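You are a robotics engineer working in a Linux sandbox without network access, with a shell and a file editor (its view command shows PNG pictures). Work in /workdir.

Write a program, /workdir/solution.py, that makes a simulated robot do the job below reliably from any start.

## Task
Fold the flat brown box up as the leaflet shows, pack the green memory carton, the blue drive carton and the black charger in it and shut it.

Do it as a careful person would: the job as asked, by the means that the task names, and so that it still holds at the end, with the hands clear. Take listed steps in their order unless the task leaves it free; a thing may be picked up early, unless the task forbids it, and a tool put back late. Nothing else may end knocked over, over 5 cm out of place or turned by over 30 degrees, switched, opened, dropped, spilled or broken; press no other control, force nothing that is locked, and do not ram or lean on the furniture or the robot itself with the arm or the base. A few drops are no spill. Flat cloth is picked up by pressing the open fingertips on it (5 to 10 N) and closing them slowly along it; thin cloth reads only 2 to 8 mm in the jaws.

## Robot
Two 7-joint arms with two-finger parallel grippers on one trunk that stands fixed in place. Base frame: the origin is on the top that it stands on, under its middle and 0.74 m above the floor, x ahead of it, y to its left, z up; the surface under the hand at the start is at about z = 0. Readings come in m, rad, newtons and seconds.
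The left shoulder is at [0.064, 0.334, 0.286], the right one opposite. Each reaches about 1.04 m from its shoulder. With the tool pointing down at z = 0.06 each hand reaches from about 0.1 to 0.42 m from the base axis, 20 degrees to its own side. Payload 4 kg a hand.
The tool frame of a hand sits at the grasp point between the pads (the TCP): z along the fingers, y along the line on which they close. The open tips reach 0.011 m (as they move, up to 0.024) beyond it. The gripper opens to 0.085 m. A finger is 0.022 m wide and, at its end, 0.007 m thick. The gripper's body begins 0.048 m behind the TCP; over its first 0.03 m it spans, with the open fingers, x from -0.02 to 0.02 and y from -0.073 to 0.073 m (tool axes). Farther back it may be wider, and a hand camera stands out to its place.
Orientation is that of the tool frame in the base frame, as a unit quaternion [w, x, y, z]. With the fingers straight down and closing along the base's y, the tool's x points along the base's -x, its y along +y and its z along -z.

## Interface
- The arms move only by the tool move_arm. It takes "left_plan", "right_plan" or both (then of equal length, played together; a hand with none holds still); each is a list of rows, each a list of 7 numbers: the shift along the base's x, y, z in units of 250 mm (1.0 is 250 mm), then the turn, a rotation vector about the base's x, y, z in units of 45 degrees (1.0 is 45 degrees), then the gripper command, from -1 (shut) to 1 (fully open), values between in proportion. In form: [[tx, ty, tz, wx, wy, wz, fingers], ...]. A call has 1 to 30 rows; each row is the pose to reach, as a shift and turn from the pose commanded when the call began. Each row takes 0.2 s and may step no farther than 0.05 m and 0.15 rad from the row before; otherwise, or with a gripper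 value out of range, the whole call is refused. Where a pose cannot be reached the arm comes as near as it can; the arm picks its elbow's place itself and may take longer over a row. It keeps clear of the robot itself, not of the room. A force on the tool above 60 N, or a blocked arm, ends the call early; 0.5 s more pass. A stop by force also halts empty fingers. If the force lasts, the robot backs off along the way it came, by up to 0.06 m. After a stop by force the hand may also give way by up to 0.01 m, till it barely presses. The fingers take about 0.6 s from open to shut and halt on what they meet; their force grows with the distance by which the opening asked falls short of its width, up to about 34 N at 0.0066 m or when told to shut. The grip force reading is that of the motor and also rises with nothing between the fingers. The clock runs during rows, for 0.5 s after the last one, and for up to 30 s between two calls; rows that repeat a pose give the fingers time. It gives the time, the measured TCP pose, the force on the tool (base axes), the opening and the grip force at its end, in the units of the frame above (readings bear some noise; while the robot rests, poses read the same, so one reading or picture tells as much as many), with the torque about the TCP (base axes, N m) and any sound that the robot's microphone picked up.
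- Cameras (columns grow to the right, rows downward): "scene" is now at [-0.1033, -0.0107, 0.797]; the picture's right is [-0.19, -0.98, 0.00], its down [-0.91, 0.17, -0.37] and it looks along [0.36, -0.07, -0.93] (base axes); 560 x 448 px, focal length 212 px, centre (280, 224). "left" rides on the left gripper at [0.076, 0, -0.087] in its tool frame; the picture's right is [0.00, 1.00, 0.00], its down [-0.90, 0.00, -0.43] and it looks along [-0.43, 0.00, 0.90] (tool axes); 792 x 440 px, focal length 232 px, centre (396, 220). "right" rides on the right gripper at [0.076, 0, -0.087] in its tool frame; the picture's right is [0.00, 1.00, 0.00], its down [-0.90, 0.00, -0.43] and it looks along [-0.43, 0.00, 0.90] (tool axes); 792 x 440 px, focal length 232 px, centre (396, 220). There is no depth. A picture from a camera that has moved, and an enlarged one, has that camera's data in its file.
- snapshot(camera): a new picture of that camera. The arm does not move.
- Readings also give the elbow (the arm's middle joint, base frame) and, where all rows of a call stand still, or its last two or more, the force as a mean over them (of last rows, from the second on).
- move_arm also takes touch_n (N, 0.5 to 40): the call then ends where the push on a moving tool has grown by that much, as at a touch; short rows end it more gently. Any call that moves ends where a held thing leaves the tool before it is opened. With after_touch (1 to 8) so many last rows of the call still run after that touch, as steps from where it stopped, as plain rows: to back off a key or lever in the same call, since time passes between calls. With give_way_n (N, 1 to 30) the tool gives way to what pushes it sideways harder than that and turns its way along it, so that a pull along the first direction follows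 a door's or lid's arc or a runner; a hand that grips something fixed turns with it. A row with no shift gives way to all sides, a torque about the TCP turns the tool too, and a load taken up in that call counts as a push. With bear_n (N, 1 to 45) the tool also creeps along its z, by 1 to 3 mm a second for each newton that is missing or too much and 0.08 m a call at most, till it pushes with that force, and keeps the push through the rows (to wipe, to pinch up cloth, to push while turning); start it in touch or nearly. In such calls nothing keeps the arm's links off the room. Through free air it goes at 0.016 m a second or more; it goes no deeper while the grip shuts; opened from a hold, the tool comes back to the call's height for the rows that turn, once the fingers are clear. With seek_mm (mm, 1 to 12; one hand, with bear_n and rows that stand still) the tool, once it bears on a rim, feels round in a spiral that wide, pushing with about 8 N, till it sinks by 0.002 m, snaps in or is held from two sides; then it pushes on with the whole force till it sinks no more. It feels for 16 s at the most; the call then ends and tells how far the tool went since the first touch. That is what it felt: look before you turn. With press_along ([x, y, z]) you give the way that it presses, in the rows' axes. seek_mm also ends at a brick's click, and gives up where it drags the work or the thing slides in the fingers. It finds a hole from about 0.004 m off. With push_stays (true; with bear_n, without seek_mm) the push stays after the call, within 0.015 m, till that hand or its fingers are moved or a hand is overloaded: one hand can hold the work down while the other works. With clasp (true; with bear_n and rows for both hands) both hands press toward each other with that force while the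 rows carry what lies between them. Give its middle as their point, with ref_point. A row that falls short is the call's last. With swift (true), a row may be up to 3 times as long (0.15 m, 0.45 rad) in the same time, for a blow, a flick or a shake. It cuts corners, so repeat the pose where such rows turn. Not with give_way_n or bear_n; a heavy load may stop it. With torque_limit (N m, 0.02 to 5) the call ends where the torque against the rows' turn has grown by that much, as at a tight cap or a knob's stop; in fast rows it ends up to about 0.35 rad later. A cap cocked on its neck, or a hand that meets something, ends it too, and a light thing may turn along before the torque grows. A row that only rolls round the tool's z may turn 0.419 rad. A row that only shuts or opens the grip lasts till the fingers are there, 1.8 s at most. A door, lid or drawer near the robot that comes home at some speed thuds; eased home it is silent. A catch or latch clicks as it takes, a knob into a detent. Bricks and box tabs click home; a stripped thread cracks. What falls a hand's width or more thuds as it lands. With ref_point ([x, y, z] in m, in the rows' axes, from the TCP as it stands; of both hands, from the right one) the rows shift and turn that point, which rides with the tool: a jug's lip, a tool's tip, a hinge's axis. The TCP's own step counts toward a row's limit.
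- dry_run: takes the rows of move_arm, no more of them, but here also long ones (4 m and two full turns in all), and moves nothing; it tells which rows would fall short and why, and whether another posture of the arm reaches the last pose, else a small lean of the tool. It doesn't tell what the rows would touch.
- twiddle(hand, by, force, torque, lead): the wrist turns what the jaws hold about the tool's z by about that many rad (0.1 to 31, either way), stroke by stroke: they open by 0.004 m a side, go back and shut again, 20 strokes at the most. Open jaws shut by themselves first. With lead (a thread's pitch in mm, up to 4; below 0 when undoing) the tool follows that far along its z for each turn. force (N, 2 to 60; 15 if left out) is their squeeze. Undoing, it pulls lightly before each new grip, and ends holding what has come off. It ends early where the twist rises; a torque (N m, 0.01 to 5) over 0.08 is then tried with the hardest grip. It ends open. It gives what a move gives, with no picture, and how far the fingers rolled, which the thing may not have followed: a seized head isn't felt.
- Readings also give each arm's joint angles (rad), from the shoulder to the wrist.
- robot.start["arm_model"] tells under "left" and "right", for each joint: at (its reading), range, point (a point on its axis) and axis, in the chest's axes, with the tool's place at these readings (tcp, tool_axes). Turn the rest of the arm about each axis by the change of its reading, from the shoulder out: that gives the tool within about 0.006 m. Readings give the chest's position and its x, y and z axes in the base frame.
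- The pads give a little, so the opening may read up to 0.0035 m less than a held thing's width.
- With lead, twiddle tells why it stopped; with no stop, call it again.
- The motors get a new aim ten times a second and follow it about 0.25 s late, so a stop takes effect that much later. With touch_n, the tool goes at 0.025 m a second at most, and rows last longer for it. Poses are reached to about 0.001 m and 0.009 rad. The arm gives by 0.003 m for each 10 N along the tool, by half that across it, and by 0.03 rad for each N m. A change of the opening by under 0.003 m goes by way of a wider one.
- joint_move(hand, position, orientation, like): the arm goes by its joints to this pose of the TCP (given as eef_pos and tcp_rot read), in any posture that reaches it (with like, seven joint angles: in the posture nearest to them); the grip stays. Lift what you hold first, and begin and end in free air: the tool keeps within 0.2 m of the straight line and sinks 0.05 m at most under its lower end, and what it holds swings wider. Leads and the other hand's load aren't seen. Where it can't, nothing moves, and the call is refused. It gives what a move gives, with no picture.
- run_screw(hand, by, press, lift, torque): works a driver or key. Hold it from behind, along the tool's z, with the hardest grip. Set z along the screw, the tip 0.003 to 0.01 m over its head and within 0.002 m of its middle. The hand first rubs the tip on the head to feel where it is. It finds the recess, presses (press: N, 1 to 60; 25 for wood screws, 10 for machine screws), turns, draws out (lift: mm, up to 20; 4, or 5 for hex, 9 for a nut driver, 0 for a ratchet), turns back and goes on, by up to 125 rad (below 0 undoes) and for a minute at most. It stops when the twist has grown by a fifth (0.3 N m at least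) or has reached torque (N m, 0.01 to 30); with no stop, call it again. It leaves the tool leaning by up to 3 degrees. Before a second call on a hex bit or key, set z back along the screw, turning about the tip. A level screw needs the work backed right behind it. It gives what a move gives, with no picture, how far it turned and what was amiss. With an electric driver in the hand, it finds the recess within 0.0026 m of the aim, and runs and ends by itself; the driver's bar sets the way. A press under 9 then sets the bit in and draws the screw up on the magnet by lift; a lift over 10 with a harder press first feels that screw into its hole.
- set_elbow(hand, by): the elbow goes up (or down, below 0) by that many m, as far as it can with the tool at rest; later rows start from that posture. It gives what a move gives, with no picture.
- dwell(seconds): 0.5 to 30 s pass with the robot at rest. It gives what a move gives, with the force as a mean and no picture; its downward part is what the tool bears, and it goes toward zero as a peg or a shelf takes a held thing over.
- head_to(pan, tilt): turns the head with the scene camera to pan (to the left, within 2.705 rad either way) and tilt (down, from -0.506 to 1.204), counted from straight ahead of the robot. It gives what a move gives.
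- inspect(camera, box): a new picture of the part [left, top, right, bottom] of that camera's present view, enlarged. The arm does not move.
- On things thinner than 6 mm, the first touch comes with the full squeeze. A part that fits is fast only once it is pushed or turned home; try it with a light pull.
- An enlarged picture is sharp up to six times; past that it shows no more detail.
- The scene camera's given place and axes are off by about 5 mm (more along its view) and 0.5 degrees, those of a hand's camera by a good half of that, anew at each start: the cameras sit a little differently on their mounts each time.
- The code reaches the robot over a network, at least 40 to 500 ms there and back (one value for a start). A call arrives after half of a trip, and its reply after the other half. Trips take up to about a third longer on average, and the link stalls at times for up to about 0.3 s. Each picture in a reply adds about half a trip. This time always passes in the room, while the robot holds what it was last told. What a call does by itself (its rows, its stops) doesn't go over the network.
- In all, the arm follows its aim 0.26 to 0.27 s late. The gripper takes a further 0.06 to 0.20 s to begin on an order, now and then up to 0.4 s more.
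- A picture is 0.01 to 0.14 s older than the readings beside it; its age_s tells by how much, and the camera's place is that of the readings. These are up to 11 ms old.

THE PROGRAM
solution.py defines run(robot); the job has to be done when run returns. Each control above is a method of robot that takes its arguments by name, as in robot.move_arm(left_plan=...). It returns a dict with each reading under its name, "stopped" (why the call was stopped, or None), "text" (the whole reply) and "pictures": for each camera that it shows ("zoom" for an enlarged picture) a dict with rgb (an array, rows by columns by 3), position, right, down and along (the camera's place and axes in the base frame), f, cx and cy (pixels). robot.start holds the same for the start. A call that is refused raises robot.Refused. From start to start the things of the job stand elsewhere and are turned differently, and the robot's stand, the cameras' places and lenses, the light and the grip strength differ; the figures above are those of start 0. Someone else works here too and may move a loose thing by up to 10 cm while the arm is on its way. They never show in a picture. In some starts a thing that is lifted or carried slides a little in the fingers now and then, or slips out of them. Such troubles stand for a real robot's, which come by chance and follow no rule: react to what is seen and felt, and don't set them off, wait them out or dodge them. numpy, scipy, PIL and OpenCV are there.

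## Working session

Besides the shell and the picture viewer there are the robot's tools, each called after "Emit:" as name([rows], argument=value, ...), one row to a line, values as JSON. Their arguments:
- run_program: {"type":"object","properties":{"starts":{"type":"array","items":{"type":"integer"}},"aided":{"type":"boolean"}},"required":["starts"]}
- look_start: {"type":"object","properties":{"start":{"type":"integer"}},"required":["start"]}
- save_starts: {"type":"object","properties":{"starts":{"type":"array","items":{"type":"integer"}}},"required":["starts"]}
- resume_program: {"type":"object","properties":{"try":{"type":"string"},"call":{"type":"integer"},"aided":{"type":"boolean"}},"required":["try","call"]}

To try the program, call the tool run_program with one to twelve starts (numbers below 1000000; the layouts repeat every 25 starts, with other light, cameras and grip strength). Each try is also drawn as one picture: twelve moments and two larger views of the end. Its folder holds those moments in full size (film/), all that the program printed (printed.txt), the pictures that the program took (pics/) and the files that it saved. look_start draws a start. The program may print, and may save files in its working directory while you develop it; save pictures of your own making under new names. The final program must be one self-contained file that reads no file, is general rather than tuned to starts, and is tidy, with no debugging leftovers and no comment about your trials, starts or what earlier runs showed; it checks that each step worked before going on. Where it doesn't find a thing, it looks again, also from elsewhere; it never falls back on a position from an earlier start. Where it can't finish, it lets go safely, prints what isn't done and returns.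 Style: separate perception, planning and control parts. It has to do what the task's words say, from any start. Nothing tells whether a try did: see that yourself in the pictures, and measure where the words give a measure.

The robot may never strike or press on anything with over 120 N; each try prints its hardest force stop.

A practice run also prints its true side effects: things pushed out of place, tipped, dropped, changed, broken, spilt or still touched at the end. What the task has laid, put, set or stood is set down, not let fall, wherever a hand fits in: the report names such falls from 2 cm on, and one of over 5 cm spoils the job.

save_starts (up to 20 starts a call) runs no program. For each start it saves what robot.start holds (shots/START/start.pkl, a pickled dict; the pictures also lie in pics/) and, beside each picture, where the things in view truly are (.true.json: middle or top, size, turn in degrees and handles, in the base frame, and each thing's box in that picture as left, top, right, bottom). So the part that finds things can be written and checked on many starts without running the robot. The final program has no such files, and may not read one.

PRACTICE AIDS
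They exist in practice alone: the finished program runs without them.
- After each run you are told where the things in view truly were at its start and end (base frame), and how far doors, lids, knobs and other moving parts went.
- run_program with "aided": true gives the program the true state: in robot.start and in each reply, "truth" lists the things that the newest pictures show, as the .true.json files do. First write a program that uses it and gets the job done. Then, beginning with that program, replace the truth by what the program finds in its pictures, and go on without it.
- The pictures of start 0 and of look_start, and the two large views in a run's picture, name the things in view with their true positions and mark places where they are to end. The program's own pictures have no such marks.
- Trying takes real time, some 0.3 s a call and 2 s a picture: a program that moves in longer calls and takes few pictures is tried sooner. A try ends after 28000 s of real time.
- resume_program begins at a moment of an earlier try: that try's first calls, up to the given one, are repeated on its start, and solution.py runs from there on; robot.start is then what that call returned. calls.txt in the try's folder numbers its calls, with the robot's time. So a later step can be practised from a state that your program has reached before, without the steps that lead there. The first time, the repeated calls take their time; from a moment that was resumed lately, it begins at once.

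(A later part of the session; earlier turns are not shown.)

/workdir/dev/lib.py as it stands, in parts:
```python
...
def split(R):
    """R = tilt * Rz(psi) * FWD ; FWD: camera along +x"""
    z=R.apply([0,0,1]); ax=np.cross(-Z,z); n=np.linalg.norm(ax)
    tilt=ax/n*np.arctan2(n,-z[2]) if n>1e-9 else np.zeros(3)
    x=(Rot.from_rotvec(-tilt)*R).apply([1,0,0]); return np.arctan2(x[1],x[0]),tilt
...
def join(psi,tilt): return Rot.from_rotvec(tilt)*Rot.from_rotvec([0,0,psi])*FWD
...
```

```bash
cd /workdir && sed -n 333,695p src/5_job.py
```

```text
    def slide_blank(self, goal):
        """Take the flat blank between the two hands, by its edges, and slide it to the goal."""
        arms, places = self.arms, places_between(self.box.place, goal, pitch=3)
        edges = plan_clasp(places)
        arms.travel(**{hand: [edges[hand](places[0], 10).raised(0.08)] for hand in HANDS})
        self.confirm_box(*HANDS)
        for off, up, step in ((10, 0.01, 0.045), (10, 0, 0.004), (-2.5, 0, 0.004)):
            arms.play({hand: straight_path(arms.aim[hand], [edges[hand](places[0], off).raised(up)], step, 8)
                       for hand in HANDS})
        arms.play({hand: [edges[hand](place, -2.5) for place in places] for hand in HANDS})
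        arms.play({hand: [edges[hand](goal, off) for off in (1, 5, 9)] for hand in HANDS})
        self.box = replace(self.box, place=goal)

    def slide_box(self, goal):
        """Pinch a wall that stands and slide the box to the goal by it."""
        arms, start = self.arms, self.box.place
        swing = wrap(goal.yaw - start.yaw)
        places = places_between(start, goal, swing % 360 if swing < -120 else swing)
        if self.latched and abs(swing) < 30:
            hand, path = 'right', [front_jaws(place, RIM_MIDDLE, ABOVE_ITEMS, 0, 0.0) for place in places]
        else:
            hand, path = plan_carry(self.box, 1, places)
        jaws = path[0].opened(0.04)
        arms.come_over(hand, jaws.raised(0.06), self.safe_height())
        self.confirm_box(OTHER[hand])
        if arms.move(hand, jaws, step=0.005, touch_n=6):
            raise Trouble('the fingers came down on the wall')
        arms.grip(hand, 0.0)
        arms.move(hand, *path[1:])
        arms.grip(hand, 0.04)
        arms.lift(hand, 0.06)
        self.box = replace(self.box, place=goal)

    def is_at(self, station, slack=12):
        distance, turned = self.box.place.strays(station)
        return distance < slack and turned < slack / 2

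    def bring_box(self, station, slack=12):
        """Bring the part-folded box to the station, by a wall that already stands."""
        for _ in range(3):
            if self.is_at(station, slack):
                return
            self.clear_the_way()
            self.slide_box(station)
            self.look(*[name for name in SIDES if self.box.angle(name) > 45 and not self.latched])
        raise Trouble('the box did not follow the hand')

    def bring_blank(self):
        for _ in range(4):
            self.clear_the_way()
            station = SIDES_STATION if sin(self.box.place.yaw) > 0 else TURNING_STATION
            if self.is_at(station):
                return
            self.slide_blank(station)
        raise Trouble('the blank did not follow the hands')

    # ---- folding

    def hold(self, hand, pose, force, slack=5):
        self.arms.press(hand, pose, force, self.safe_height())
        self.confirm_box(OTHER[hand], slack=slack)

    def wedge(self, hand, pusher, length, force, angle=0.0):
        """Push the fingers against the free edge of a panel; returns the radius at which they push with the force."""
        arms, low = self.arms, max((length - 10) * sin(angle) - 4, -2.2)
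        arms.come_over(hand, pusher.at(length + 8, low + 7), self.safe_height())
        arms.move(hand, pusher.at(length + 8, low), step=0.003)
        radius = length - 5.5
        while radius > length - 17:
            arms.move(hand, pusher.at(radius * cos(angle), low), step=0.003)
            load = arms.steady_force(hand)
            push = load @ pusher.out - 0.25 * max(load[2], 0)
            radius -= min(4, (force - push) / ARM_STIFFNESS)
            if push > 0.7 * force:
                return radius
        if angle < 5:
            raise Trouble('the fingers did not meet the edge of the card')
        return length - 10

    def fold_panel(self, hand, pusher, name, length, force, top, seconds):
        """Swing a panel that lies on the bench up and past upright, and hold it there so that the crease sets."""
        arms, start = self.arms, max(self.box.angle(name), 0.0)
        radius = self.wedge(hand, pusher, length, force, start)
        near = min(radius, length - 8)

        def arc(angle):
            return pusher.behind(angle, np.interp(angle, (55, 90), (radius, near)))

        rising = [pusher.wedging(angle, radius) for angle in (2, 4, 7, 10, 14, 18, 22, 26, 30, 35, 40, 45, 50, 55)
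                  if angle > start]
        arms.move(hand, *rising, *map(arc, np.linspace(max(start, 60), top, 16)))
        arms.wait(seconds)
        arms.move(hand, *map(arc, np.linspace(top, 50, 9)))
        arms.lift(hand, 0.06)
        arms.lift(OTHER[hand], 0.06)
        self.box = self.box.folded({name: top - 60})
        self.look(name)

    def fold_side(self, side):
        name = side_name(side, 'side')
        self.fresh_look(name)
        if side < 0:
            self.bring_box(SIDES_STATION)
        else:
            self.bring_blank()
        if self.box.angle(name) < 74:
            hand, pusher, hold = plan_side_fold(self.box.place, side)
            self.hold(OTHER[hand], hold, 35)
            self.fold_panel(hand, pusher, name, SIDE_LENGTH, force=15, top=140, seconds=10)
        self.require(name, 70)

    def fold_ear(self, side, end):
        arms, name, top = self.arms, ear_name(side, end), 150
        self.fresh_look(name)
        self.require(side_name(side, 'side'), 55)
        self.bring_box(SIDES_STATION, slack=20)
        hand, at, hold = plan_ear_fold(self.box, side, end, top)
        self.hold(OTHER[hand], hold, 20)
        arms.come_over(hand, at(-35), self.safe_height())
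        arms.move(hand, *map(at, np.linspace(-28, top, 20)))
        arms.wait(5)
        arms.move(hand, *map(at, np.linspace(top, 55, 10)))
        arms.lift(hand, 0.07)
        arms.lift(OTHER[hand], 0.07)
        self.box = self.box.folded({name: 85})
        self.look(name, side_name(side, 'side'))
        self.require(name, 45)

    def hold_base(self):
        place = self.box.place
        rot = attitude(place.axis(0, 1), (place.axis(1, 0), 8), (place.axis(0, 1), 28))
        self.hold('left', tips_on(place.point(5, 28, CARD), rot), 35)

    def raise_front(self):
        """Curl the tip of the front up, scoop it into the jaws and lift it about the front crease."""
        arms = self.arms
        self.fresh_look(*FRONT)
        self.bring_box(FRONT_STATION)
        if self.box.angle('front wall') > 35:
            return
        place = self.box.place
        self.hold_base()
        pusher = Pusher(place.point(0, -115.3), place.axis(0, -1), FRONT_LEAN)
        radius = self.wedge('right', pusher, 46.2, 9.5, min(sum(map(self.box.angle, FRONT)), 20))
        arms.move('right', *(pusher.wedging(angle, radius + angle / 22) for angle in np.linspace(3, 60, 20)))
        arms.wait(2)
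        arms.move('right', pusher.at(58, 38), pusher.at(58, 70), step=0.01)

        def jaws(wall, tilt, gap, back=0.0):
            y, z = -WALL_CREASE - 48.8 * cos(wall), CARD / 2 + 48.8 * sin(wall)
            return front_jaws(place, y - 24.5 * sin(tilt) - back, z + 24.5 * cos(tilt), tilt, gap)

        arms.travel(right=[jaws(0, 38, 0.044, back=42).raised(0.06)])
        arms.move('right', jaws(0, 38, 0.044, back=42), step=0.015)
        if arms.move('right', jaws(0, 38, 0.044), step=0.005, touch_n=8):
            raise Trouble('the edge of the card did not go into the jaws')
        arms.grip('right', 0.0)
        arms.move('right', *(jaws(wall, 38 * (1 - wall / 85), 0.0) for wall in np.linspace(0, 97, 22)))
        arms.wait(6)
        arms.move('right', *(jaws(wall, min(90 - wall, 25), 0.0) for wall in np.linspace(95, 55, 8)))
        arms.grip('right', 0.03)
        arms.move('right', arms.aim['right'].backed(0.05))
        arms.lift('left', 0.06)
        self.box = self.box.folded({'front wall': 52, 'wall top': 10, 'inner wall': 10})
        self.look(*FRONT)
        self.require('front wall', 35)

    def bend_inner_wall(self):
        """Push the top of the raised front inward and down over the ears.

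        While the crease is stiff, the ears may hold the fingers up; it is then bent once more.
        """
        arms, place = self.arms, self.box.place

        def fingers(*points):
            return [front_jaws(place, y - 6.5 * cos(22), z - 6.5 * sin(22), 22, 0.0) for y, z in points]

        bend = fingers((-60, 76), (-45, 73), (-40, 66), (-42, 58), (-44, 52), (-45, 46))
        for _ in range(2):
            arms.come_over('right', *fingers((-145, 66)), self.safe_height())
            arms.move('right', *fingers((-90, 72)), step=0.01)
            arms.move('right', *bend, step=0.004)
            arms.wait(4)
            held_up = arms.measured('right').pos[2] - bend[-1].pos[2]
            arms.move('right', *fingers((-52, 62), (-75, 85), (-110, 100), (-140, 100)), step=0.012)
            if held_up < 0.0085:
                return

    def roll_inner_wall(self):
        """One pad stands the front wall up while the tip of the other rolls the inner wall over."""
        arms, place, gap = self.arms, self.box.place, 0.04
        arms.come_over('right', outer_pad(place, -140, 29, 48, gap), self.safe_height())
        walls = [(-WALL_CREASE - 36 * cos(wall) - 1.5 * sin(wall), 1.5 + 36 * sin(wall) - 1.5 * cos(wall), 48)
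                 for wall in (55, 75, 91)]
        roll = [(-110, 29, 48), *walls] + [(-67, z, tilt) for z, tilt in ((36, 30), (36, 15), (36, 5), (30, 3))]
        arms.move('right', *(outer_pad(place, *way, gap) for way in roll), step=0.005, swing=4)
        self.box = self.box.folded(dict.fromkeys(FRONT + SIDES + [ear_name(side, -1) for side in (-1, 1)], 90))

    def squeeze_front(self):
        """Lead the inner wall round its arc, the fingertip always short of its edge, and squeeze the two walls
        together. Pulling up and rocking lets the tabs slide over the base to their slots."""
        arms, place = self.arms, self.box.place

        def squeezing(z, gap, tilt=0):
            return outer_pad(place, -67, z, tilt, gap).opened(0.0)

        for z, gap in ((26, 0.035), (21, 0.03), (17, 0.025), (15, 0.02), (16, 0.014)):
            arms.move('right', outer_pad(place, -67, z, 0, gap), step=0.006)
        if arms.gap('right') > 0.038:
            raise Trouble('the inner wall has slipped up between the fingers')
        for z, gap in ((18, 0.014), (20, 0.01), (22, 0.01)):
            arms.move('right', squeezing(z, gap), step=0.006)
        for _ in range(5):
            if arms.gap('right') > 0.0099:
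                arms.move('right', *(squeezing(22, 0.01, tilt) for tilt in (-7, 5, 0)), swing=3)
        if arms.gap('right') > 0.012:
            raise Trouble('the inner wall did not come up against the front wall')

    def tabs_have_clicked(self):
        return self.arms.sounds.count('click') >= 2

    def seat_tabs(self):
        """Push down with an eased grip: one pad slides on the front wall, and the other takes the inner wall along."""
        arms = self.arms
        for z in range(18, 0, -2):
            if not self.tabs_have_clicked() and arms.force('right')[2] < 27:
                arms.move('right', outer_pad(self.box.place, -67, z, 0, 0.01).opened(0.006), step=0.003)
        arms.wait(2)
        arms.grip('right', 0.03)
        arms.lift('right', 0.06)

    def press_wall_top(self):
        arms, place = self.arms, self.box.place
        arms.come_over('right', front_jaws(place, RIM_MIDDLE, 66, 0, 0.0), 0.08)
        for z in np.arange(50, 31, -2):
            if arms.force('right')[2] < 31:
                arms.move('right', front_jaws(place, RIM_MIDDLE, z, 0, 0.0), step=0.003)
        arms.lift('right', 0.04)

    def latch_front(self):
        self.raise_front()
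        self.hold_base()
        if self.box.angle('front wall') < 82:
            self.bend_inner_wall()
            self.roll_inner_wall()
        else:
            self.arms.come_over('right', outer_pad(self.box.place, -75, 26, 0, 0.04), self.safe_height())
        self.squeeze_front()
        self.seat_tabs()
        self.press_wall_top()
        self.arms.lift('left', 0.06)
        self.look('front wall')
        if not self.tabs_have_clicked():
            raise Trouble('the tabs did not click home')
        self.require('front wall', 84)
        self.latched = True

    def hold_lid(self, hand, spot, rot, force):
        """Press the lid to the bench; once the back wall is creased, that tips the tray up."""
        self.box = replace(self.box, tipped=True)
        self.hold(hand, tips_on(self.box.place.point(*spot, CARD), rot), force, slack=14)

    def pinch_tray(self, tipped_by):
        arms, jaws = self.arms, tray_pinch(self.box.place, tipped_by, 0.04)
        arms.come_over('right', jaws.backed(0.06), self.safe_height())
        arms.move('right', jaws, step=0.015)
        arms.grip('right', 0.0)

    def release_tray(self):
        self.arms.grip('right', 0.04)
        self.arms.move('right', self.arms.aim['right'].backed(0.055))

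    def fold_back_wall(self):
        """With the lid held down, roll the tray up about the back crease. It stays tipped, the lid on the bench."""
        arms = self.arms
        self.fresh_look('back wall')
        if self.box.tipped and self.box.angle('back wall') > 30:
            return
        if self.box.angle('back wall') < 10:
            self.bring_box(LID_STATION)
        place, tipped_by = self.box.place, self.box.angle('back wall')
        self.hold_lid('left', (-75, 212), attitude(place.axis(0, 1)), 25)
        self.pinch_tray(tipped_by)
        arms.move('right', *(tray_pinch(place, angle, 0.0) for angle in np.linspace(tipped_by, 96, 15)))
        arms.wait(8)
        arms.move('right', *(tray_pinch(place, angle, 0.0) for angle in np.linspace(90, 50, 7)))
        self.release_tray()
        arms.lift('left', 0.06)
        self.box = self.box.folded({'back wall': 43})
        self.look('back wall')
        if not self.box.tipped:
            raise Trouble('the tray has fallen back')
        self.require('back wall', 28)

    def fold_lid_part(self, name):
        """A wing must stand square to pass inside its wall. The flap stays short of that: its spring holds the lid."""
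        self.fresh_look(name)
        place = self.box.place
        right, back = place.axis(1, 0), place.axis(0, 1)
        hand, pusher, spot, rot = {
            WINGS[1]: ('right', Pusher(place.point(WING_CREASE, 186), right), (-40, 200), attitude(-back, (back, 10))),
            WINGS[0]: ('left', Pusher(place.point(-WING_CREASE, 195), -right, camera=-1), (50, 185),
                       attitude(right, (right, 20), (back, -12))),
            'lid flap': ('left', Pusher(place.point(0, FLAP_CREASE), back, -12), (20, 150),
                         attitude(right, (right, 12), (back, -10)))}[name]
        wing_top = 161 if self.box.angle(name) < 60 else 165
        length, force, top, least, most = ((FLAP_LENGTH, 15, 117, 45, 80) if name == 'lid flap'
                                           else (WING_LENGTH, 13, wing_top, 88, 110))
        if self.box.angle(name) < least:
            self.hold_lid(OTHER[hand], spot, rot, 35)
            self.fold_panel(hand, pusher, name, length, force, top, seconds=6)
        self.require(name, least, most)

    def stand_tray(self):
        self.fresh_look('back wall')
        if self.box.tipped:
            tipped_by = self.box.angle('back wall')
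            self.pinch_tray(tipped_by)
            self.arms.move('right', *(tray_pinch(self.box.place, angle, 0.0) for angle in np.linspace(tipped_by, 0, 9)))
            self.release_tray()
            self.box = replace(self.box, tipped=False)
            self.look('back wall', 'lid')
        if self.box.tipped:
            raise Trouble('the tray has tipped up again')

    def shut_lid(self):
        """The left hand swings the lid over; the right holds the rim, then steers the flap in behind it."""
        arms = self.arms
        self.fresh_look('back wall', 'lid')
        self.bring_box(LID_STATION, slack=30)
        place, wall, lid = self.box.place, self.box.angle('back wall'), self.box.angle('lid')
        right, back = place.axis(1, 0), place.axis(0, 1)
        guide, upright = Pusher(place.point(5, 0), -back, 12), max(lid, 33)
        if lid < 25:
            self.hold('right', tips_on(place.point(10, -68, RIM_HEIGHT), attitude(right, (right, 17), (back, -25))), 15)
        arms.come_over('left', behind_lid(place, wall, lid).shifted(0.025 * back), self.safe_height())
        arms.move('left', behind_lid(place, wall, lid), step=0.008)
        arms.move('left', *(behind_lid(place, angle, lid) for angle in np.linspace(wall, 90, 14)),
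                  *(behind_lid(place, 90, angle) for angle in np.linspace(lid, upright, 8)))
        if lid < 25:
            arms.move('right', arms.aim['right'].raised(0.02), arms.aim['right'].raised(0.02).shifted(-0.06 * back))
            arms.take_bearings('right')
        arms.travel(right=[guide.at(125, 90, 12), guide.at(105, 54, 12)])
        halfway = max(upright, 50)
        arms.move('left', *(behind_lid(place, 90, angle) for angle in np.linspace(upright, halfway, 4)))
        lowering = [behind_lid(place, 90, angle, 62) for angle in np.linspace(halfway, 75, 11)]
        if arms.move('left', *lowering, step=0.005, touch_n=25):
            raise Trouble('something holds the lid up')
        for out, angle in ((80, 75), (74, 75), (68, 74), (62, 73), (57, 73), (53, 73), (53, 76), (53, 80), (53, 84)):
            arms.play({'right': straight_path(arms.aim['right'], [guide.at(out, 54, 12)], 0.003, 8),
                       'left': [behind_lid(place, 90, angle, 62)]})
        arms.move('right', guide.at(80, 58, 12), guide.at(120, 100, 12), step=0.01)
        arms.move('left', *(behind_lid(place, 90, angle, 62) for angle in (88, 92, 96)), step=0.002)
        arms.wait(8)
        arms.move('left', arms.aim['left'].raised(0.02), step=0.004)
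        self.box = self.box.folded({'back wall': 90, 'lid': 90, 'lid flap': 87})
        self.look('back wall', 'lid')
        self.require('back wall', 84)
        self.require('lid', 84)


def run(robot):
    Job(robot).run()
```

```bash
cd /workdir && sed -n 58,229p src/4_control.py; ls runs/081_start504/film runs/081_start504/pics | tail -75 | grep png | tr '\n' ' '
```

```text
class Arms:
    """Runs paths of poses on the robot and keeps track of the pose that each hand was last told."""

    def __init__(self, robot):
        self.robot = robot
        self.reading = robot.start
        self.sounds = []
        self.moves = 0
        self.laden = set()
        self.aim = {hand: self.measured(hand) for hand in HANDS}

    def call(self, control, **arguments):
        try:
            reply = getattr(self.robot, control)(**arguments)
        except self.robot.Refused as refusal:
            raise Trouble(f'{control} was refused: {refusal}') from refusal
        self.reading = {**self.reading, **reply}
        self.sounds += re.findall(r'\w+', str(reply.get('heard') or ''))
        return reply

    def measured(self, hand):
        w, x, y, z = self.reading[f'{hand}_tcp_rot']
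        return Pose(np.array(self.reading[f'{hand}_eef_pos']), Rotation.from_quat([x, y, z, w]), self.gap(hand))

    def gap(self, hand):
        return self.reading[f'{hand}_finger_gap']

    def force(self, hand):
        return np.array(self.reading[f'{hand}_ft_force'])

    def twist(self, hand):
        """How far the upper arm is turned about its length; above zero, the elbow swings outward."""
        return -np.degrees(self.reading[f'{hand}_joint angles'][2])

    def wait(self, seconds):
        self.call('dwell', seconds=seconds)

    def steady_force(self, hand):
        self.wait(0.6)
        return self.force(hand)

    def take_bearings(self, hand):
        """Count further moves from where the hand really is."""
        self.aim[hand] = self.measured(hand).opened(self.aim[hand].gap)

    def rows(self, hand, path):
        start = self.aim[hand]
        return [[*map(float, (pose.pos - start.pos) / 0.25),
                 *map(float, (pose.rot * start.rot.inv()).as_rotvec() / (np.pi / 4)),
                 float(np.clip(2 * pose.gap / FULL_GAP - 1, -1, 1))] for pose in path]

    def fell_short(self, hand):
        """Whether the hand is farther from its aim than the load on it explains."""
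        distance, turned = self.measured(hand).apart(self.aim[hand])
        load = np.linalg.norm(self.force(hand))
        return distance > 0.007 + 0.001 * load or turned > 3 + 0.4 * load

    def is_carrying(self, hand):
        return hand in self.laden and self.aim[hand].gap == 0 and self.gap(hand) > 0.016

    def play(self, paths, **options):
        """Run one path a hand, together. Returns whether a touch, if one was asked for, ended them early.

        Card that slides off the fingers also stops the robot; the paths then go on from where it stands.
        """
        restarts = 0 if any(map(self.is_carrying, paths)) else 8
        for _ in range(MOST_CALLS_A_MOVE):
            if not any(paths.values()):
                return False
            length = min(max(map(len, paths.values())), 30)
            part = {hand: (path + (path[-1:] or [self.aim[hand]]) * length)[:length] for hand, path in paths.items()}
            plans = {f'{hand}_plan': self.rows(hand, path) for hand, path in part.items()}
            stopped = self.call('move_arm', **plans, **options)['stopped']
            self.moves += 1
            for hand, path in part.items():
                self.aim[hand] = path[-1]
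                if stopped or 'bear_n' in options or self.fell_short(hand):
                    self.take_bearings(hand)
            if not stopped:
                paths = {hand: path[length:] and straight_path(self.aim[hand], path[length:length + 1], 0.049, 8.5)
                         + path[length + 1:] for hand, path in paths.items()}
            elif 'left the tool' in stopped and restarts:
                row = re.search(r'row (\d+)', stopped)
                row = min(max(int(row.group(1)), 1), length) if row else 1
                paths = {hand: straight_path(self.aim[hand], [part[hand][row - 1]], 0.045, 8) + path[row:]
                         for hand, path in paths.items()}
                restarts -= 1
            elif 'touch_n' in options and 'left the tool' not in stopped:
                return True
            else:
                raise Trouble(f'a move was stopped: {stopped}')
        raise Trouble('a move did not come to its end')

    def move(self, hand, *targets, step=0.045, swing=8, **options):
        """Go through the targets along straight lines."""
        return self.play({hand: straight_path(self.aim[hand], targets, step, swing)}, **options)

    def travel(self, **targets):
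        """Take each named hand through its list of targets in free air, and check that it got there."""
        for _ in range(2):
            self.play({hand: travel_path(hand, self.aim[hand], self.reading[f'{hand}_joint angles'][6], poses)
                       for hand, poses in targets.items()})
            for hand in targets:
                self.take_bearings(hand)
            misses = {hand: self.aim[hand].apart(poses[-1]) for hand, poses in targets.items()}
            targets = {hand: [targets[hand][-1].at_least(self.aim[hand].pos[2]), targets[hand][-1]]
                       for hand, (distance, turned) in misses.items() if distance > 0.012 or turned > 4}
            if not targets:
                return
        raise Trouble('a hand did not get to its place')

    def come_over(self, hand, pose, height):
        """Cross to the pose at a safe height and come down to it."""
        self.travel(**{hand: [self.aim[hand].at_least(height), pose.at_least(height), pose]})

    def grip(self, hand, gap):
        self.laden.discard(hand)
        self.move(hand, self.aim[hand].opened(gap))

    def grip_item(self, hand):
        self.grip(hand, 0.0)
        self.laden.add(hand)

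    def lift(self, hand, by):
        self.move(hand, self.aim[hand].raised(by))
        self.take_bearings(hand)

    def unwind(self, hand):
        """Go to the rest pose by the joints, if the robot agrees; that sets the elbow upright."""
        pose = rest_pose(hand)
        x, y, z, w = pose.rot.as_quat().tolist()
        with suppress(Trouble):
            self.call('joint_move', hand=hand, position=pose.pos.tolist(), orientation=[w, x, y, z], like=REST_JOINTS)
        self.take_bearings(hand)

    def go_to_rest(self, height):
        """Take the hands up to the height, then to their rest poses, and unwind an arm that has twisted.

        An outward twist would swing the left elbow against the near wall; that arm then goes last, by its joints.
        """
        def ways():
            return {hand: [pose.at_least(height), rest_pose(hand)] for hand, pose in self.aim.items()
                    if pose.apart(rest_pose(hand))[0] > 0.012}

        if self.twist('left') > MOST_TWIST:
            self.travel(**{**ways(), 'left': [self.aim['left'].at_least(height)]})
            self.unwind('left')
        self.travel(**ways())
        for hand in HANDS:
            if abs(self.twist(hand)) > MOST_TWIST:
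                self.unwind(hand)

    def press(self, hand, pose, force, height):
        """Press the shut fingers down at the pose and keep the push while the other hand works."""
        self.come_over(hand, pose.raised(0.012), height)
        touched = self.move(hand, pose.raised(-0.01), step=0.003, touch_n=4)
        if not touched or self.aim[hand].pos[2] > pose.pos[2] + 0.007:
            raise Trouble(f'the {hand} hand met nothing at the height where it meant to press')
        self.move(hand, self.aim[hand], bear_n=force, push_stays=True, press_along=[0, 0, -1])

    def drag(self, hand, pose, shift, height):
        """Press the shut fingers lightly on a loose thing and slide it along."""
        self.press(hand, pose, DRAG_FORCE, height)
        self.move(hand, self.aim[hand].shifted(shift), step=0.005, bear_n=DRAG_FORCE, press_along=[0, 0, -1])
        self.lift(hand, 0.06)

    def picture(self, camera, window=None):
        if window is None:
            return self.call('snapshot', camera=camera)['pictures'][camera]
        return self.call('inspect', camera=camera, box=window)['pictures']['zoom']
181_right.png 186_zoom.png 187_right.png 196_zoom.png 197_left.png 198_right.png 202_zoom.png 203_right.png 213_zoom.png 214_left.png 215_right.png 217_zoom.png 218_right.png 227_zoom.png 228_left.png 229_right.png 233_zoom.png 234_right.png 256_zoom.png 257_left.png 258_right.png 262_zoom.png 263_right.png 298_zoom.png 299_left.png 300_right.png 301_zoom.png 303_left.png 304_right.png 305_zoom.png 306_left.png 307_right.png 308_zoom.png 310_left.png 311_right.png 312_zoom.png 313_left.png 314_right.png 
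```

```bash
cd /workdir && ls runs/081_start504/film; python3 - <<'E'
from PIL import Image
import glob
d='runs/081_start504/'
fs=[d+'pics/256_zoom.png',d+'pics/258_right.png',d+'pics/262_zoom.png',d+'pics/263_right.png']
f=sorted(glob.glob(d+'film/*'))
print(f)
ims=[Image.open(x).convert('RGB') for x in fs]
for i in ims: print(i.size)
W=Image.new('RGB',(1400,900))
W.paste(ims[0].resize((600,450)),(0,0));W.paste(ims[1],(600,0));W.paste(ims[2].resize((600,450)),(0,450));W.paste(ims[3],(600,450))
W.save('/tmp/v.png')
E
grep -n "def rest_pose" -A12 src/3_planning.py; grep -n "def travel_path" -A28 src/3_planning.py; grep -n "def straight_path" -A22 src/*.py; grep -n "def front_jaws" -A24 src/3_planning.py
```

```text
00_0s.png
01_22s.png
02_48s.png
03_78s.png
04_110s.png
05_140s.png
06_179s.png
07_234s.png
08_297s.png
09_391s.png
10_489s.png
11_601s.png
['runs/081_start504/film/00_0s.png', 'runs/081_start504/film/01_22s.png', 'runs/081_start504/film/02_48s.png', 'runs/081_start504/film/03_78s.png', 'runs/081_start504/film/04_110s.png', 'runs/081_start504/film/05_140s.png', 'runs/081_start504/film/06_179s.png', 'runs/081_start504/film/07_234s.png', 'runs/081_start504/film/08_297s.png', 'runs/081_start504/film/09_391s.png', 'runs/081_start504/film/10_489s.png', 'runs/081_start504/film/11_601s.png']
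(560, 448)
(792, 440)
(560, 448)
(792, 440)
31:def rest_pose(hand):
32-    """Out of the other hand's way, with the camera on the work."""
33-    return Pose(np.array([0.36, SIDE[hand] * 0.27, 0.21]), attitude(AHEAD))
34-
35-
36-def nearest_hand(place):
37-    return 'left' if place.y > 0 else 'right'
38-
39-
40-def viewpoints(hand):
41-    """Poses from which the hand's camera sees the middle of the bench, the trunk's side and the outer part."""
42-    side = SIDE[hand]
43-    return [Pose(np.array([x, side * y, z]), attitude(heading(side * camera)))
143:def travel_path(hand, start, last_joint, targets):
144-    """Like straight_path, but the tool rolls the way round that keeps the last joint within its range,
145-    and each leg bows out as far as it must to stay clear of the shoulder and the trunk."""
146-    camera, lean = split_attitude(start.rot)
147-    near = outward(hand, start) - SIDE[hand] * np.degrees(last_joint)
148-    camera = near + wrap(camera - near)
149-    bows = [(0.0, AHEAD), *itertools.product((0.03, 0.06, 0.09, 0.12, 0.16), (AHEAD, LEFTWARD, -LEFTWARD))]
150-    path = []
151-    for target in within_bounds(targets):
152-        next_camera, next_lean = split_attitude(target.rot)
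153-        next_camera = outward(hand, target) + wrap(next_camera - outward(hand, target))
154-        shift, roll, tilt = target.pos - start.pos, next_camera - camera, next_lean - lean
155-        turning = np.hypot(roll, np.degrees(np.linalg.norm(tilt)))
156-        needed, legs = min(leeway(hand, [start]), leeway(hand, [target]), 0.012) - 0.003, []
157-        for bow, way in bows:
158-            count = int(max(np.linalg.norm(np.abs(shift) + np.pi * bow * np.abs(way)) / 0.045, turning / 7)) + 1
159-            leg = [Pose(start.pos + shift * share + bow * np.sin(np.pi * share) * way,
160-                        Rotation.from_rotvec(lean + tilt * share) * attitude(heading(camera + roll * share)),
161-                        target.gap) for share in np.linspace(0, 1, count + 1)[1:]]
162-            legs.append((min(leeway(hand, leg), needed) - 0.02 * bow, leg))
163-            if legs[-1][0] >= needed - 0.02 * bow:
164-                break
165-        path += max(legs, key=lambda leg: leg[0])[1]
166-        start, camera, lean = target, next_camera, next_lean
167-    return path
168-
169-
170-def plan_hold(hand, points, obstacles):
171-    """A pose that presses the shut fingers on one of the points, clear of the obstacles."""
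src/3_planning.py:130:def straight_path(start, targets, step, swing):
src/3_planning.py-131-    """Poses along straight lines through the targets, at most a step and a swing apart."""
src/3_planning.py-132-    path = []
src/3_planning.py-133-    for target in within_bounds(targets):
src/3_planning.py-134-        change = (target.rot * start.rot.inv()).as_rotvec()
src/3_planning.py-135-        shift = target.pos - start.pos
src/3_planning.py-136-        count = int(max(np.linalg.norm(shift) / step, np.degrees(np.linalg.norm(change)) / swing)) + 1
src/3_planning.py-137-        path += [Pose(start.pos + shift * share, Rotation.from_rotvec(change * share) * start.rot, target.gap)
src/3_planning.py-138-                 for share in np.linspace(0, 1, count + 1)[1:]]
src/3_planning.py-139-        start = target
src/3_planning.py-140-    return path
src/3_planning.py-141-
src/3_planning.py-142-
src/3_planning.py-143-def travel_path(hand, start, last_joint, targets):
src/3_planning.py-144-    """Like straight_path, but the tool rolls the way round that keeps the last joint within its range,
src/3_planning.py-145-    and each leg bows out as far as it must to stay clear of the shoulder and the trunk."""
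src/3_planning.py-146-    camera, lean = split_attitude(start.rot)
src/3_planning.py-147-    near = outward(hand, start) - SIDE[hand] * np.degrees(last_joint)
src/3_planning.py-148-    camera = near + wrap(camera - near)
src/3_planning.py-149-    bows = [(0.0, AHEAD), *itertools.product((0.03, 0.06, 0.09, 0.12, 0.16), (AHEAD, LEFTWARD, -LEFTWARD))]
src/3_planning.py-150-    path = []
src/3_planning.py-151-    for target in within_bounds(targets):
src/3_planning.py-152-        next_camera, next_lean = split_attitude(target.rot)
311:def front_jaws(place, y, z, tilt, gap):
312-    """Jaws that close across the front wall, their middle at (y, z), the wrist tilted toward the front."""
313-    rot = attitude(place.axis(1, 0), (place.axis(0, -1), tilt), (place.axis(1, 0), FRONT_LEAN))
314-    return tips_around(place.point(0, y, z), rot, gap)
315-
316-
317-def outer_pad(place, y, z, tilt, gap):
318-    """The same jaws, placed by the tip of the pad that is outside the box."""
319-    return front_jaws(place, y + 500 * gap * cos(tilt), z + 500 * gap * sin(tilt), tilt, gap)
320-
321-
322-def tray_pinch(place, tipped_by, gap):
323-    """A pinch on the right side wall, with the tray tipped up about the back crease."""
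324-    rot = attitude(place.axis(0, -1), (place.axis(0, -1), 55))
325-    flat = tips_around(place.point(SIDE_CREASE, 5, 26), rot, 0.0)
326-    crease, tipping = place.point(0, WALL_CREASE, CARD / 2), turn(place.axis(-1, 0), tipped_by)
327-    return Pose(crease + tipping.apply(flat.pos - crease), tipping * rot, gap)
328-
329-
330-def behind_lid(place, wall, lid, radius=107):
331-    """Shut fingers against the outside of the lid: at its far end while it hangs over them, then at the radius."""
332-    pusher, slope = Pusher(place.point(-5, WALL_CREASE), place.axis(0, 1), -8), wall + lid
333-    out, up = (LID_CREASE - WALL_CREASE) * np.array([cos(wall), sin(wall)]) + (0, CARD / 2)
334-    if slope < 90:
335-        length = FLAP_CREASE - LID_CREASE
```

View /tmp/v.png

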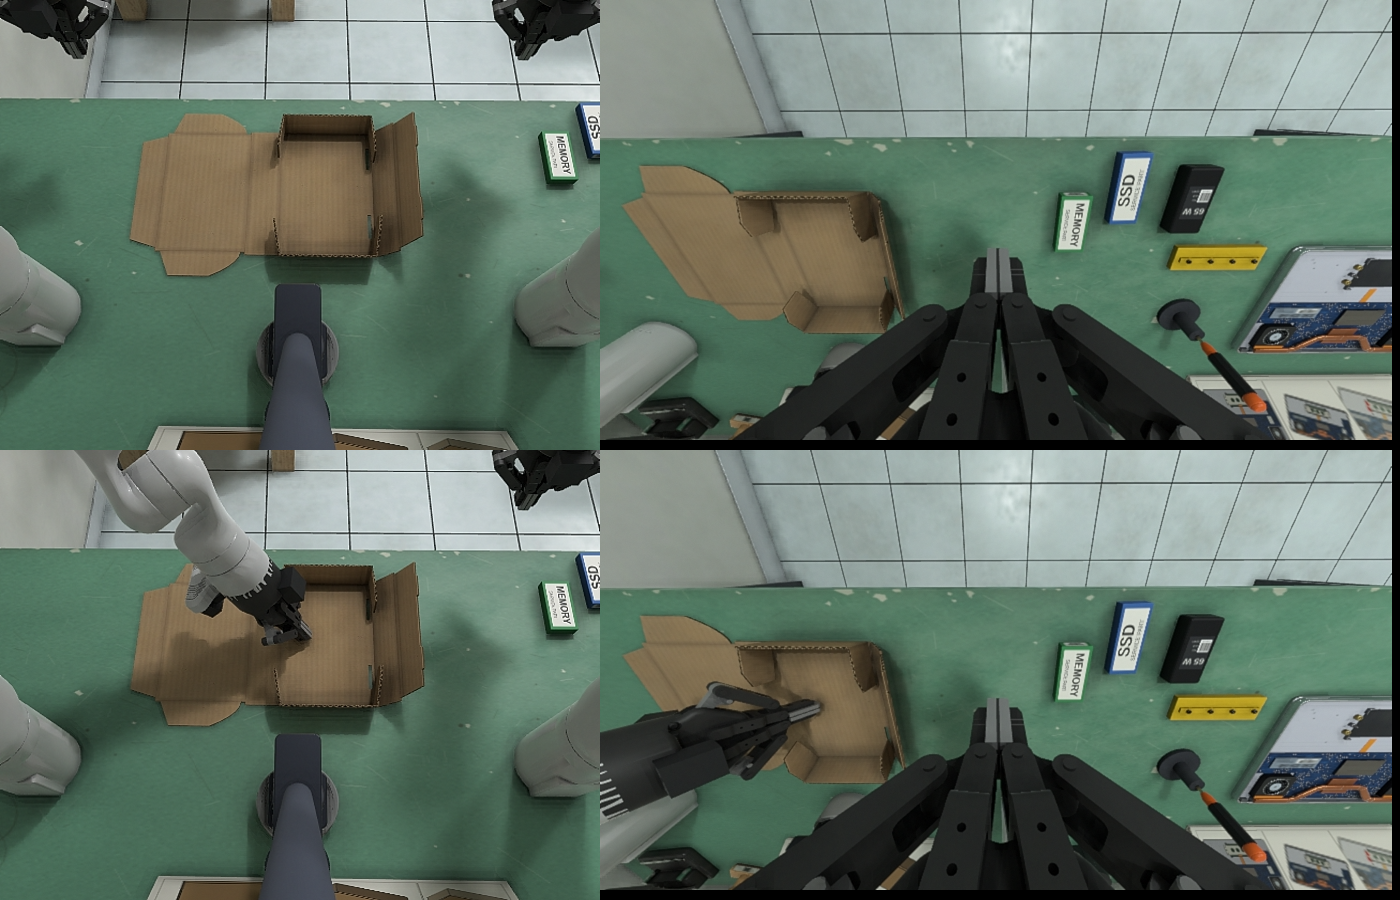

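```bash
cd /workdir && python3 - <<'E'
from PIL import Image
d='runs/081_start504/'
a=Image.open(d+'film/10_489s.png').convert('RGB'); print(a.size)
w,h=a.size
c=a.crop((int(w*.32),int(h*.33),int(w*.66),int(h*.64)))
c.resize((c.width*5,c.height*5),Image.LANCZOS).save('/tmp/v.png')
import glob,re
for r in sorted(glob.glob('runs/08[01]_*')):
    L=[l.split() for l in open(r+'/calls.txt') if l[0].isdigit()]
    t=[float(l[1]) for l in L]; n=[l[3] for l in L]
    dt=[0]+[b-a for a,b in zip(t,t[1:])]
    # the 4 s dwell of bend_inner_wall
    idx=[i for i in range(3,len(L)) if n[i]=='dwell' and 4.3<dt[i]<5.45 and t[i]>300]
    if idx:
        i=idx[0]
        print(r[-3:], len([k for k in idx if k<i+8]), ' '.join(f"{n[k][0]}{dt[k]:.1f}" for k in range(i-3,i+26)))
E
```

```text
(640, 400)
501 1 m2.3 m1.9 m5.2 d4.7 m3.1 m2.2 m6.7 m1.1 m1.6 m1.1 m1.0 m1.3 m0.9 m1.2 m1.1 m1.4 m1.5 m1.5 m0.9 m1.0 m3.0 m1.2 m0.9 m0.9 d2.7 m2.2 m1.1 m1.3 m2.0
505 1 m2.3 m1.9 m5.1 d4.7 m3.1 m2.2 m6.7 m0.9 m1.5 m1.4 m1.5 m1.4 m1.4 m1.5 m0.9 m0.9 m2.5 m2.5 m1.1 m1.0 m0.9 d2.7 m1.5 m1.1 m1.4 m1.8 m0.9 m1.0 m0.9
508 1 m2.1 m1.8 m5.0 d4.5 m3.0 m2.2 m6.6 m0.8 m1.4 m1.3 m1.1 m0.9 m1.3 m1.3 m1.4 m0.8 m0.8 m2.6 m1.0 m0.8 m0.8 m0.8 d2.6 m1.4 m1.0 m1.2 m1.8 m0.8 m0.8
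509 1 m2.2 m1.8 m5.0 d4.6 m3.0 m2.0 m6.6 m1.5 m1.3 m1.1 m1.3 m1.4 m0.8 m1.3 m0.9 m1.3 m0.8 m2.6 m2.6 m1.0 d2.6 m1.7 m1.0 m1.2 m1.8 m0.8 m0.8 m0.9 m0.8
510 1 m2.4 m2.0 m5.2 d4.8 m3.2 m2.2 m6.8 m1.0 m1.5 m1.6 m1.5 m1.5 m1.5 m1.6 m1.0 m1.7 m1.2 m1.0 m1.0 m1.0 m1.0 m1.1 d2.8 m1.6 m1.2 m1.4 m2.0 m1.1 m1.0
511 1 m2.3 m1.8 m5.0 d4.6 m3.0 m2.0 m6.6 m1.0 m1.3 m1.3 m1.4 m1.3 m1.3 m1.4 m0.8 m0.8 m2.6 m2.6 m1.0 m0.8 d2.6 m1.6 m1.0 m1.2 m1.6 m0.9 m0.8 m0.8 m0.8
515 1 m2.2 m1.9 m5.1 d4.7 m3.1 m2.1 m6.8 m1.6 m1.4 m0.8 m1.5 m1.3 m0.9 m1.4 m1.4 m0.9 m0.9 m0.9 m2.7 m1.1 m0.9 m0.9 d2.6 m1.5 m1.1 m1.3 m1.9 m0.9 m0.9
519 1 m2.3 m2.0 m5.1 d4.7 m3.2 m2.1 m6.8 m1.6 m1.5 m1.2 m0.9 m1.5 m1.2 m1.0 m0.9 m2.1 m1.5 m0.9 m1.0 m2.5 m1.1 m1.0 m0.9 m1.0 m0.9 d2.7 m1.8 m1.3 m1.4
520 1 m2.2 m1.9 m5.0 d4.7 m3.0 m2.1 m6.7 m1.9 m1.4 m1.3 m1.4 m1.4 m1.4 m0.8 m0.9 m1.3 m3.2 m2.6 m1.1 m0.8 d2.6 m1.5 m1.1 m1.2 m1.8 m0.9 m0.8 m0.9 m0.8
522 1 m2.4 m1.9 m5.2 d4.7 m3.2 m2.2 m7.3 m0.9 m1.6 m1.5 m1.5 m1.5 m1.5 m1.5 m1.5 m1.0 m1.1 m1.0 m1.0 m0.9 d2.8 m1.8 m1.1 m1.4 m2.0 m0.9 m1.0 m1.0 m0.9
526 1 m2.5 m2.1 m5.3 d4.9 m3.3 m2.2 m6.9 m1.9 m1.6 m1.1 m1.6 m1.6 m1.1 m1.6 m1.6 m1.1 m1.1 m2.7 m1.3 m1.1 m1.1 d2.8 m2.2 m1.2 m1.5 m2.1 m1.1 m1.1 m1.2
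545 1 m2.7 m2.2 m5.4 d5.0 m3.4 m2.3 m7.6 m2.0 m2.1 m1.7 m1.7 m1.7 m1.8 m1.7 m1.2 m1.2 m1.2 m3.0 m2.8 m2.9 m2.9 m2.9 m2.0 m1.2 d2.9 m2.1 m1.4 m1.6 m2.3
500 1 m3.7 m2.1 m5.4 d5.0 m3.4 m2.4 m7.0 m1.9 m1.7 m1.7 m1.9 m1.9 m1.8 m1.1 m1.3 m2.0 m3.5 m1.4 m1.2 m1.2 d3.0 m2.6 m1.4 m1.6 m2.2 m1.2 m1.2 m1.2 m1.1
502 1 m2.3 m2.0 m5.1 d4.8 m3.1 m2.2 m7.3 m1.1 m1.8 m1.0 m1.6 m1.5 m1.4 m1.5 m1.0 m0.9 m1.5 m3.3 m2.7 m1.2 m0.9 d2.7 m1.8 m1.3 m1.4 m1.9 m0.9 m1.0 m0.9
503 1 m2.5 m1.9 m5.0 d4.7 m3.0 m2.1 m6.7 m0.8 m1.4 m1.1 m0.8 m1.4 m1.4 m1.3 m0.9 m0.8 m1.4 m1.0 m0.9 m0.8 d2.7 m1.5 m1.0 m1.3 m1.6 m1.0 m0.8 m0.9 m0.8
504 1 m2.3 m2.0 m5.1 d4.7 m3.1 m2.2 m7.4 m1.8 m1.5 m1.4 m1.5 m0.9 m0.9 m1.4 m0.9 m1.0 m2.7 m3.0 m0.9 m1.2 m1.2 m1.9 m1.3 m2.3 m1.2 m2.4 m2.8 m1.4 m3.0
507 1 m2.4 m2.1 m5.3 d4.9 m3.2 m2.3 m6.8 m1.2 m1.5 m1.6 m1.0 m1.5 m1.6 m1.6 m1.0 m1.0 m3.4 m1.2 m1.0 m1.1 m1.1 m1.0 d2.8 m2.1 m1.2 m1.4 m2.1 m1.0 m1.1
512 1 m2.6 m2.1 m5.4 d5.0 m3.3 m2.4 m7.0 m1.4 m1.7 m1.6 m1.7 m1.6 m1.7 m1.3 m1.6 m1.2 m3.0 m2.9 m1.4 m1.2 m1.2 d2.9 m2.0 m1.5 m1.5 m2.2 m1.1 m1.2 m1.1
513 1 m2.4 m1.8 m5.0 d4.6 m3.0 m2.1 m7.2 m1.0 m1.8 m0.8 m1.4 m1.3 m1.4 m1.3 m1.3 m0.8 m0.9 m3.1 m1.0 m0.8 m0.9 d2.6 m1.7 m1.0 m1.2 m1.6 m0.8 m0.8 m0.9
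516 1 m2.4 m2.0 m5.1 d4.8 m3.2 m2.2 m7.3 m1.7 m1.5 m1.6 m1.5 m1.5 m1.0 m1.0 m1.0 m1.0 m2.8 m2.8 m1.2 m1.0 d2.8 m1.6 m1.1 m1.4 m2.0 m1.0 m1.0 m1.0 m1.1
518 1 m2.3 m2.0 m5.1 d4.8 m3.1 m2.2 m7.3 m1.2 m1.4 m1.5 m1.5 m1.6 m1.5 m1.5 m0.9 m1.0 m2.7 m1.2 m0.9 m0.9 m1.0 d2.7 m2.2 m1.2 m1.4 m1.9 m1.0 m0.9 m1.0
521 1 m2.2 m1.8 m5.0 d4.6 m3.2 m2.0 m6.7 m1.5 m1.4 m1.5 m1.3 m1.4 m1.4 m1.4 m0.8 m1.4 m0.8 m3.2 m2.6 m2.6 m1.1 m1.0 d2.6 m1.4 m1.1 m1.2 m1.9 m0.8 m0.8
523 1 m2.5 m1.9 m5.2 d4.8 m3.1 m2.2 m6.8 m1.0 m1.5 m1.4 m1.5 m1.5 m1.8 m1.5 m1.0 m1.0 m2.6 m2.7 m1.2 d2.7 m1.6 m1.4 m1.4 m2.0 m0.9 m1.0 m1.0 m1.1 m1.0
524 1 m2.9 m1.9 m5.0 d4.6 m3.0 m2.1 m6.6 m0.8 m1.4 m1.4 m1.3 m1.4 m1.5 m1.4 m0.8 m0.8 m3.2 m2.6 m1.1 m0.8 m1.4 d2.6 m1.6 m1.2 m1.3 m1.6 m0.8 m0.9 m0.8
```

View /tmp/v.png

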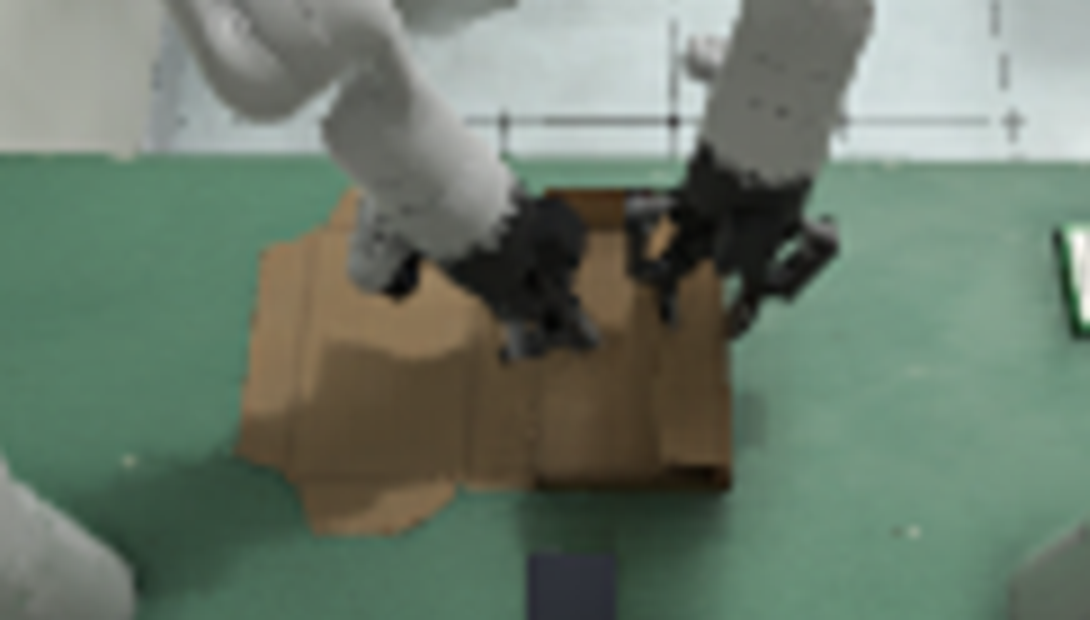

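```bash
cd /workdir && cat r.sh; cat build.sh; ls dev; cat dev/cfg* 2>/dev/null; cat dev/hook_run.py 2>/dev/null | head -120; ls runs | tail -40 | tr '\n' ' '; grep -n "def track_box" -A32 src/2_perception.py; grep -n "def box_guesses" -A32 src/2_perception.py
```

```text
#!/bin/bash
# ./r.sh RUN STEP [STOP] [TRIES] : build for a resume; prints the call number.   ./r.sh - 0 STOP TRIES : from the start
cd /workdir
if [ "$1" = "-" ]; then echo "RESUME=None; STOP=${3:-None}; TRIES=${4:-1}" > dev/cfg.py
else R=$(basename $(ls -d runs/$1*|head -1)); echo "RESUME=('$R',$2); STOP=${3:-None}; TRIES=${4:-1}" > dev/cfg.py
python3 -c "import pickle;print('$R call',pickle.load(open('runs/$R/state/%02d.pkl'%$2,'rb'))['n'])"; fi
./build.sh dev/hook_job.py
#!/bin/bash
# ./build.sh [hook file]
cd /workdir; cat src/1_geometry.py src/2_perception.py src/3_planning.py src/4_control.py src/5_job.py > main.py
cp main.py solution.py; [ -n "$1" ] && cat dev/hook_base.py "$@" >> solution.py; python3 -c "import ast;ast.parse(open('solution.py').read())"
__pycache__
cfg.py
closeups.py
drag312.py
ends.py
exp_dry.py
exp_front4.py
exp_roll1.py
exp_tuck.py
fallen.py
hook_base.py
hook_elbow.py
hook_job.py
hook_roll.py
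hook_survey.py
jointpath.py
latchstat.py
layouts.py
lib.py
looks.py
lt.sh
main_060.py
maps.py
mc.py
mc2.py
mc3.py
mont.py
ops.py
packstat.py
rect.py
replay.py
src_065
src_066b
src_067
src_068
src_070
src_076
src_080
swivel.py
vv.py
whitetest.py
wings.py
wings2.py
RESUME=None; STOP=11; TRIES=6
SWIV=1
077_start410 077_start411 077_start413 077_start415 077_start417 077_start419 077_start420 078_start230 078_start233 078_start245 078_start401 078_start409 078_start420 079_start401 079_start409 079_start420 080_start501 080_start505 080_start508 080_start509 080_start510 080_start511 080_start515 080_start519 080_start520 080_start522 080_start526 080_start545 081_start500 081_start502 081_start503 081_start504 081_start507 081_start512 081_start513 081_start516 081_start518 081_start521 081_start523 081_start524 246:def track_box(views, box, free):
247-    """The box as the views show it, starting from what is believed and with the named angles left free.
248-
249-    If no guess fits well, the best one is taken; the wilder it is, the better it has to fit.
250-    """
251-    fits = []
252-    for rank, guess in enumerate(box_guesses(views, box, free)):
253-        misfit = mismatch(views, guess)
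254-        if misfit < GOOD_FIT:
255-            return guess
256-        fits.append((misfit + rank * GOOD_FIT / 2, misfit, guess))
257-    _, misfit, guess = min(fits, key=lambda fit: fit[0])
258-    if misfit > POOR_FIT:
259-        raise Trouble('the box does not look as it should')
260-    return guess
261-
262-
263-GRID = 0.004
264-GRID_X, GRID_Y = np.meshgrid(np.arange(-0.16, 0.52, GRID), np.arange(-0.8, 0.8, GRID), indexing='ij')
265-
266-
267-def from_above(view, image):
268-    """The image as it lies on the bench, over the grid."""
269-    return view.sample(image, view.project(np.stack([GRID_X, GRID_Y, np.zeros_like(GRID_X)], axis=-1)))
270-
271-
272-def find_blank(view):
273-    """The flat blank's rough place, by matching its outline at every turn."""
274-    votes = np.pad(from_above(view, view.colours.votes), 65)
275-    best = (-np.inf, None)
276-    for yaw in range(-180, 180, 4):
277-        middle = Place(0, 0, yaw).point(0, BLANK_MIDDLE)
278-        shape = np.zeros((131, 131), np.uint8)
223:def box_guesses(views, box, free):
224-    """Fits of the box: first near to what is believed, then with all folds free, then from other places."""
225-    def fitted(box, chains):
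226-        for names in chains:
227-            box = settle_angles(views, box, names, 5 if len(names) == 1 else 10)
228-        box = settle_place(views, box)
229-        for name in dict.fromkeys(itertools.chain(*chains)):
230-            box = settle_angles(views, box, [name], 5)
231-        return fit_edges(views, box, list(dict.fromkeys(itertools.chain(*chains))))[0]
232-
233-    named = [[name] for name in free]
234-    every = [['front wall', 'inner wall'], ['back wall', 'lid']] + [[name] for name in PANELS if name != 'base']
235-    yield fitted(box, named)
236-    yield fitted(settle_place(views, box), named)
237-    yield fitted(box, every)
238-    if box.angle('back wall') > 10:
239-        yield fitted(replace(box, tipped=not box.tipped), named + [['back wall']])
240-    starts = itertools.product((-70, 0, 70), (-70, 0, 70), (-30, 0, 30))
241-    box = max((settle_place(views, varied(box, start, ())) for start in starts), key=lambda trial: cover(views, trial))
242-    yield fitted(box, named)
243-    yield fitted(box, every)
244-
245-
246-def track_box(views, box, free):
247-    """The box as the views show it, starting from what is believed and with the named angles left free.
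248-
249-    If no guess fits well, the best one is taken; the wilder it is, the better it has to fit.
250-    """
251-    fits = []
252-    for rank, guess in enumerate(box_guesses(views, box, free)):
253-        misfit = mismatch(views, guess)
254-        if misfit < GOOD_FIT:
255-            return guess
```

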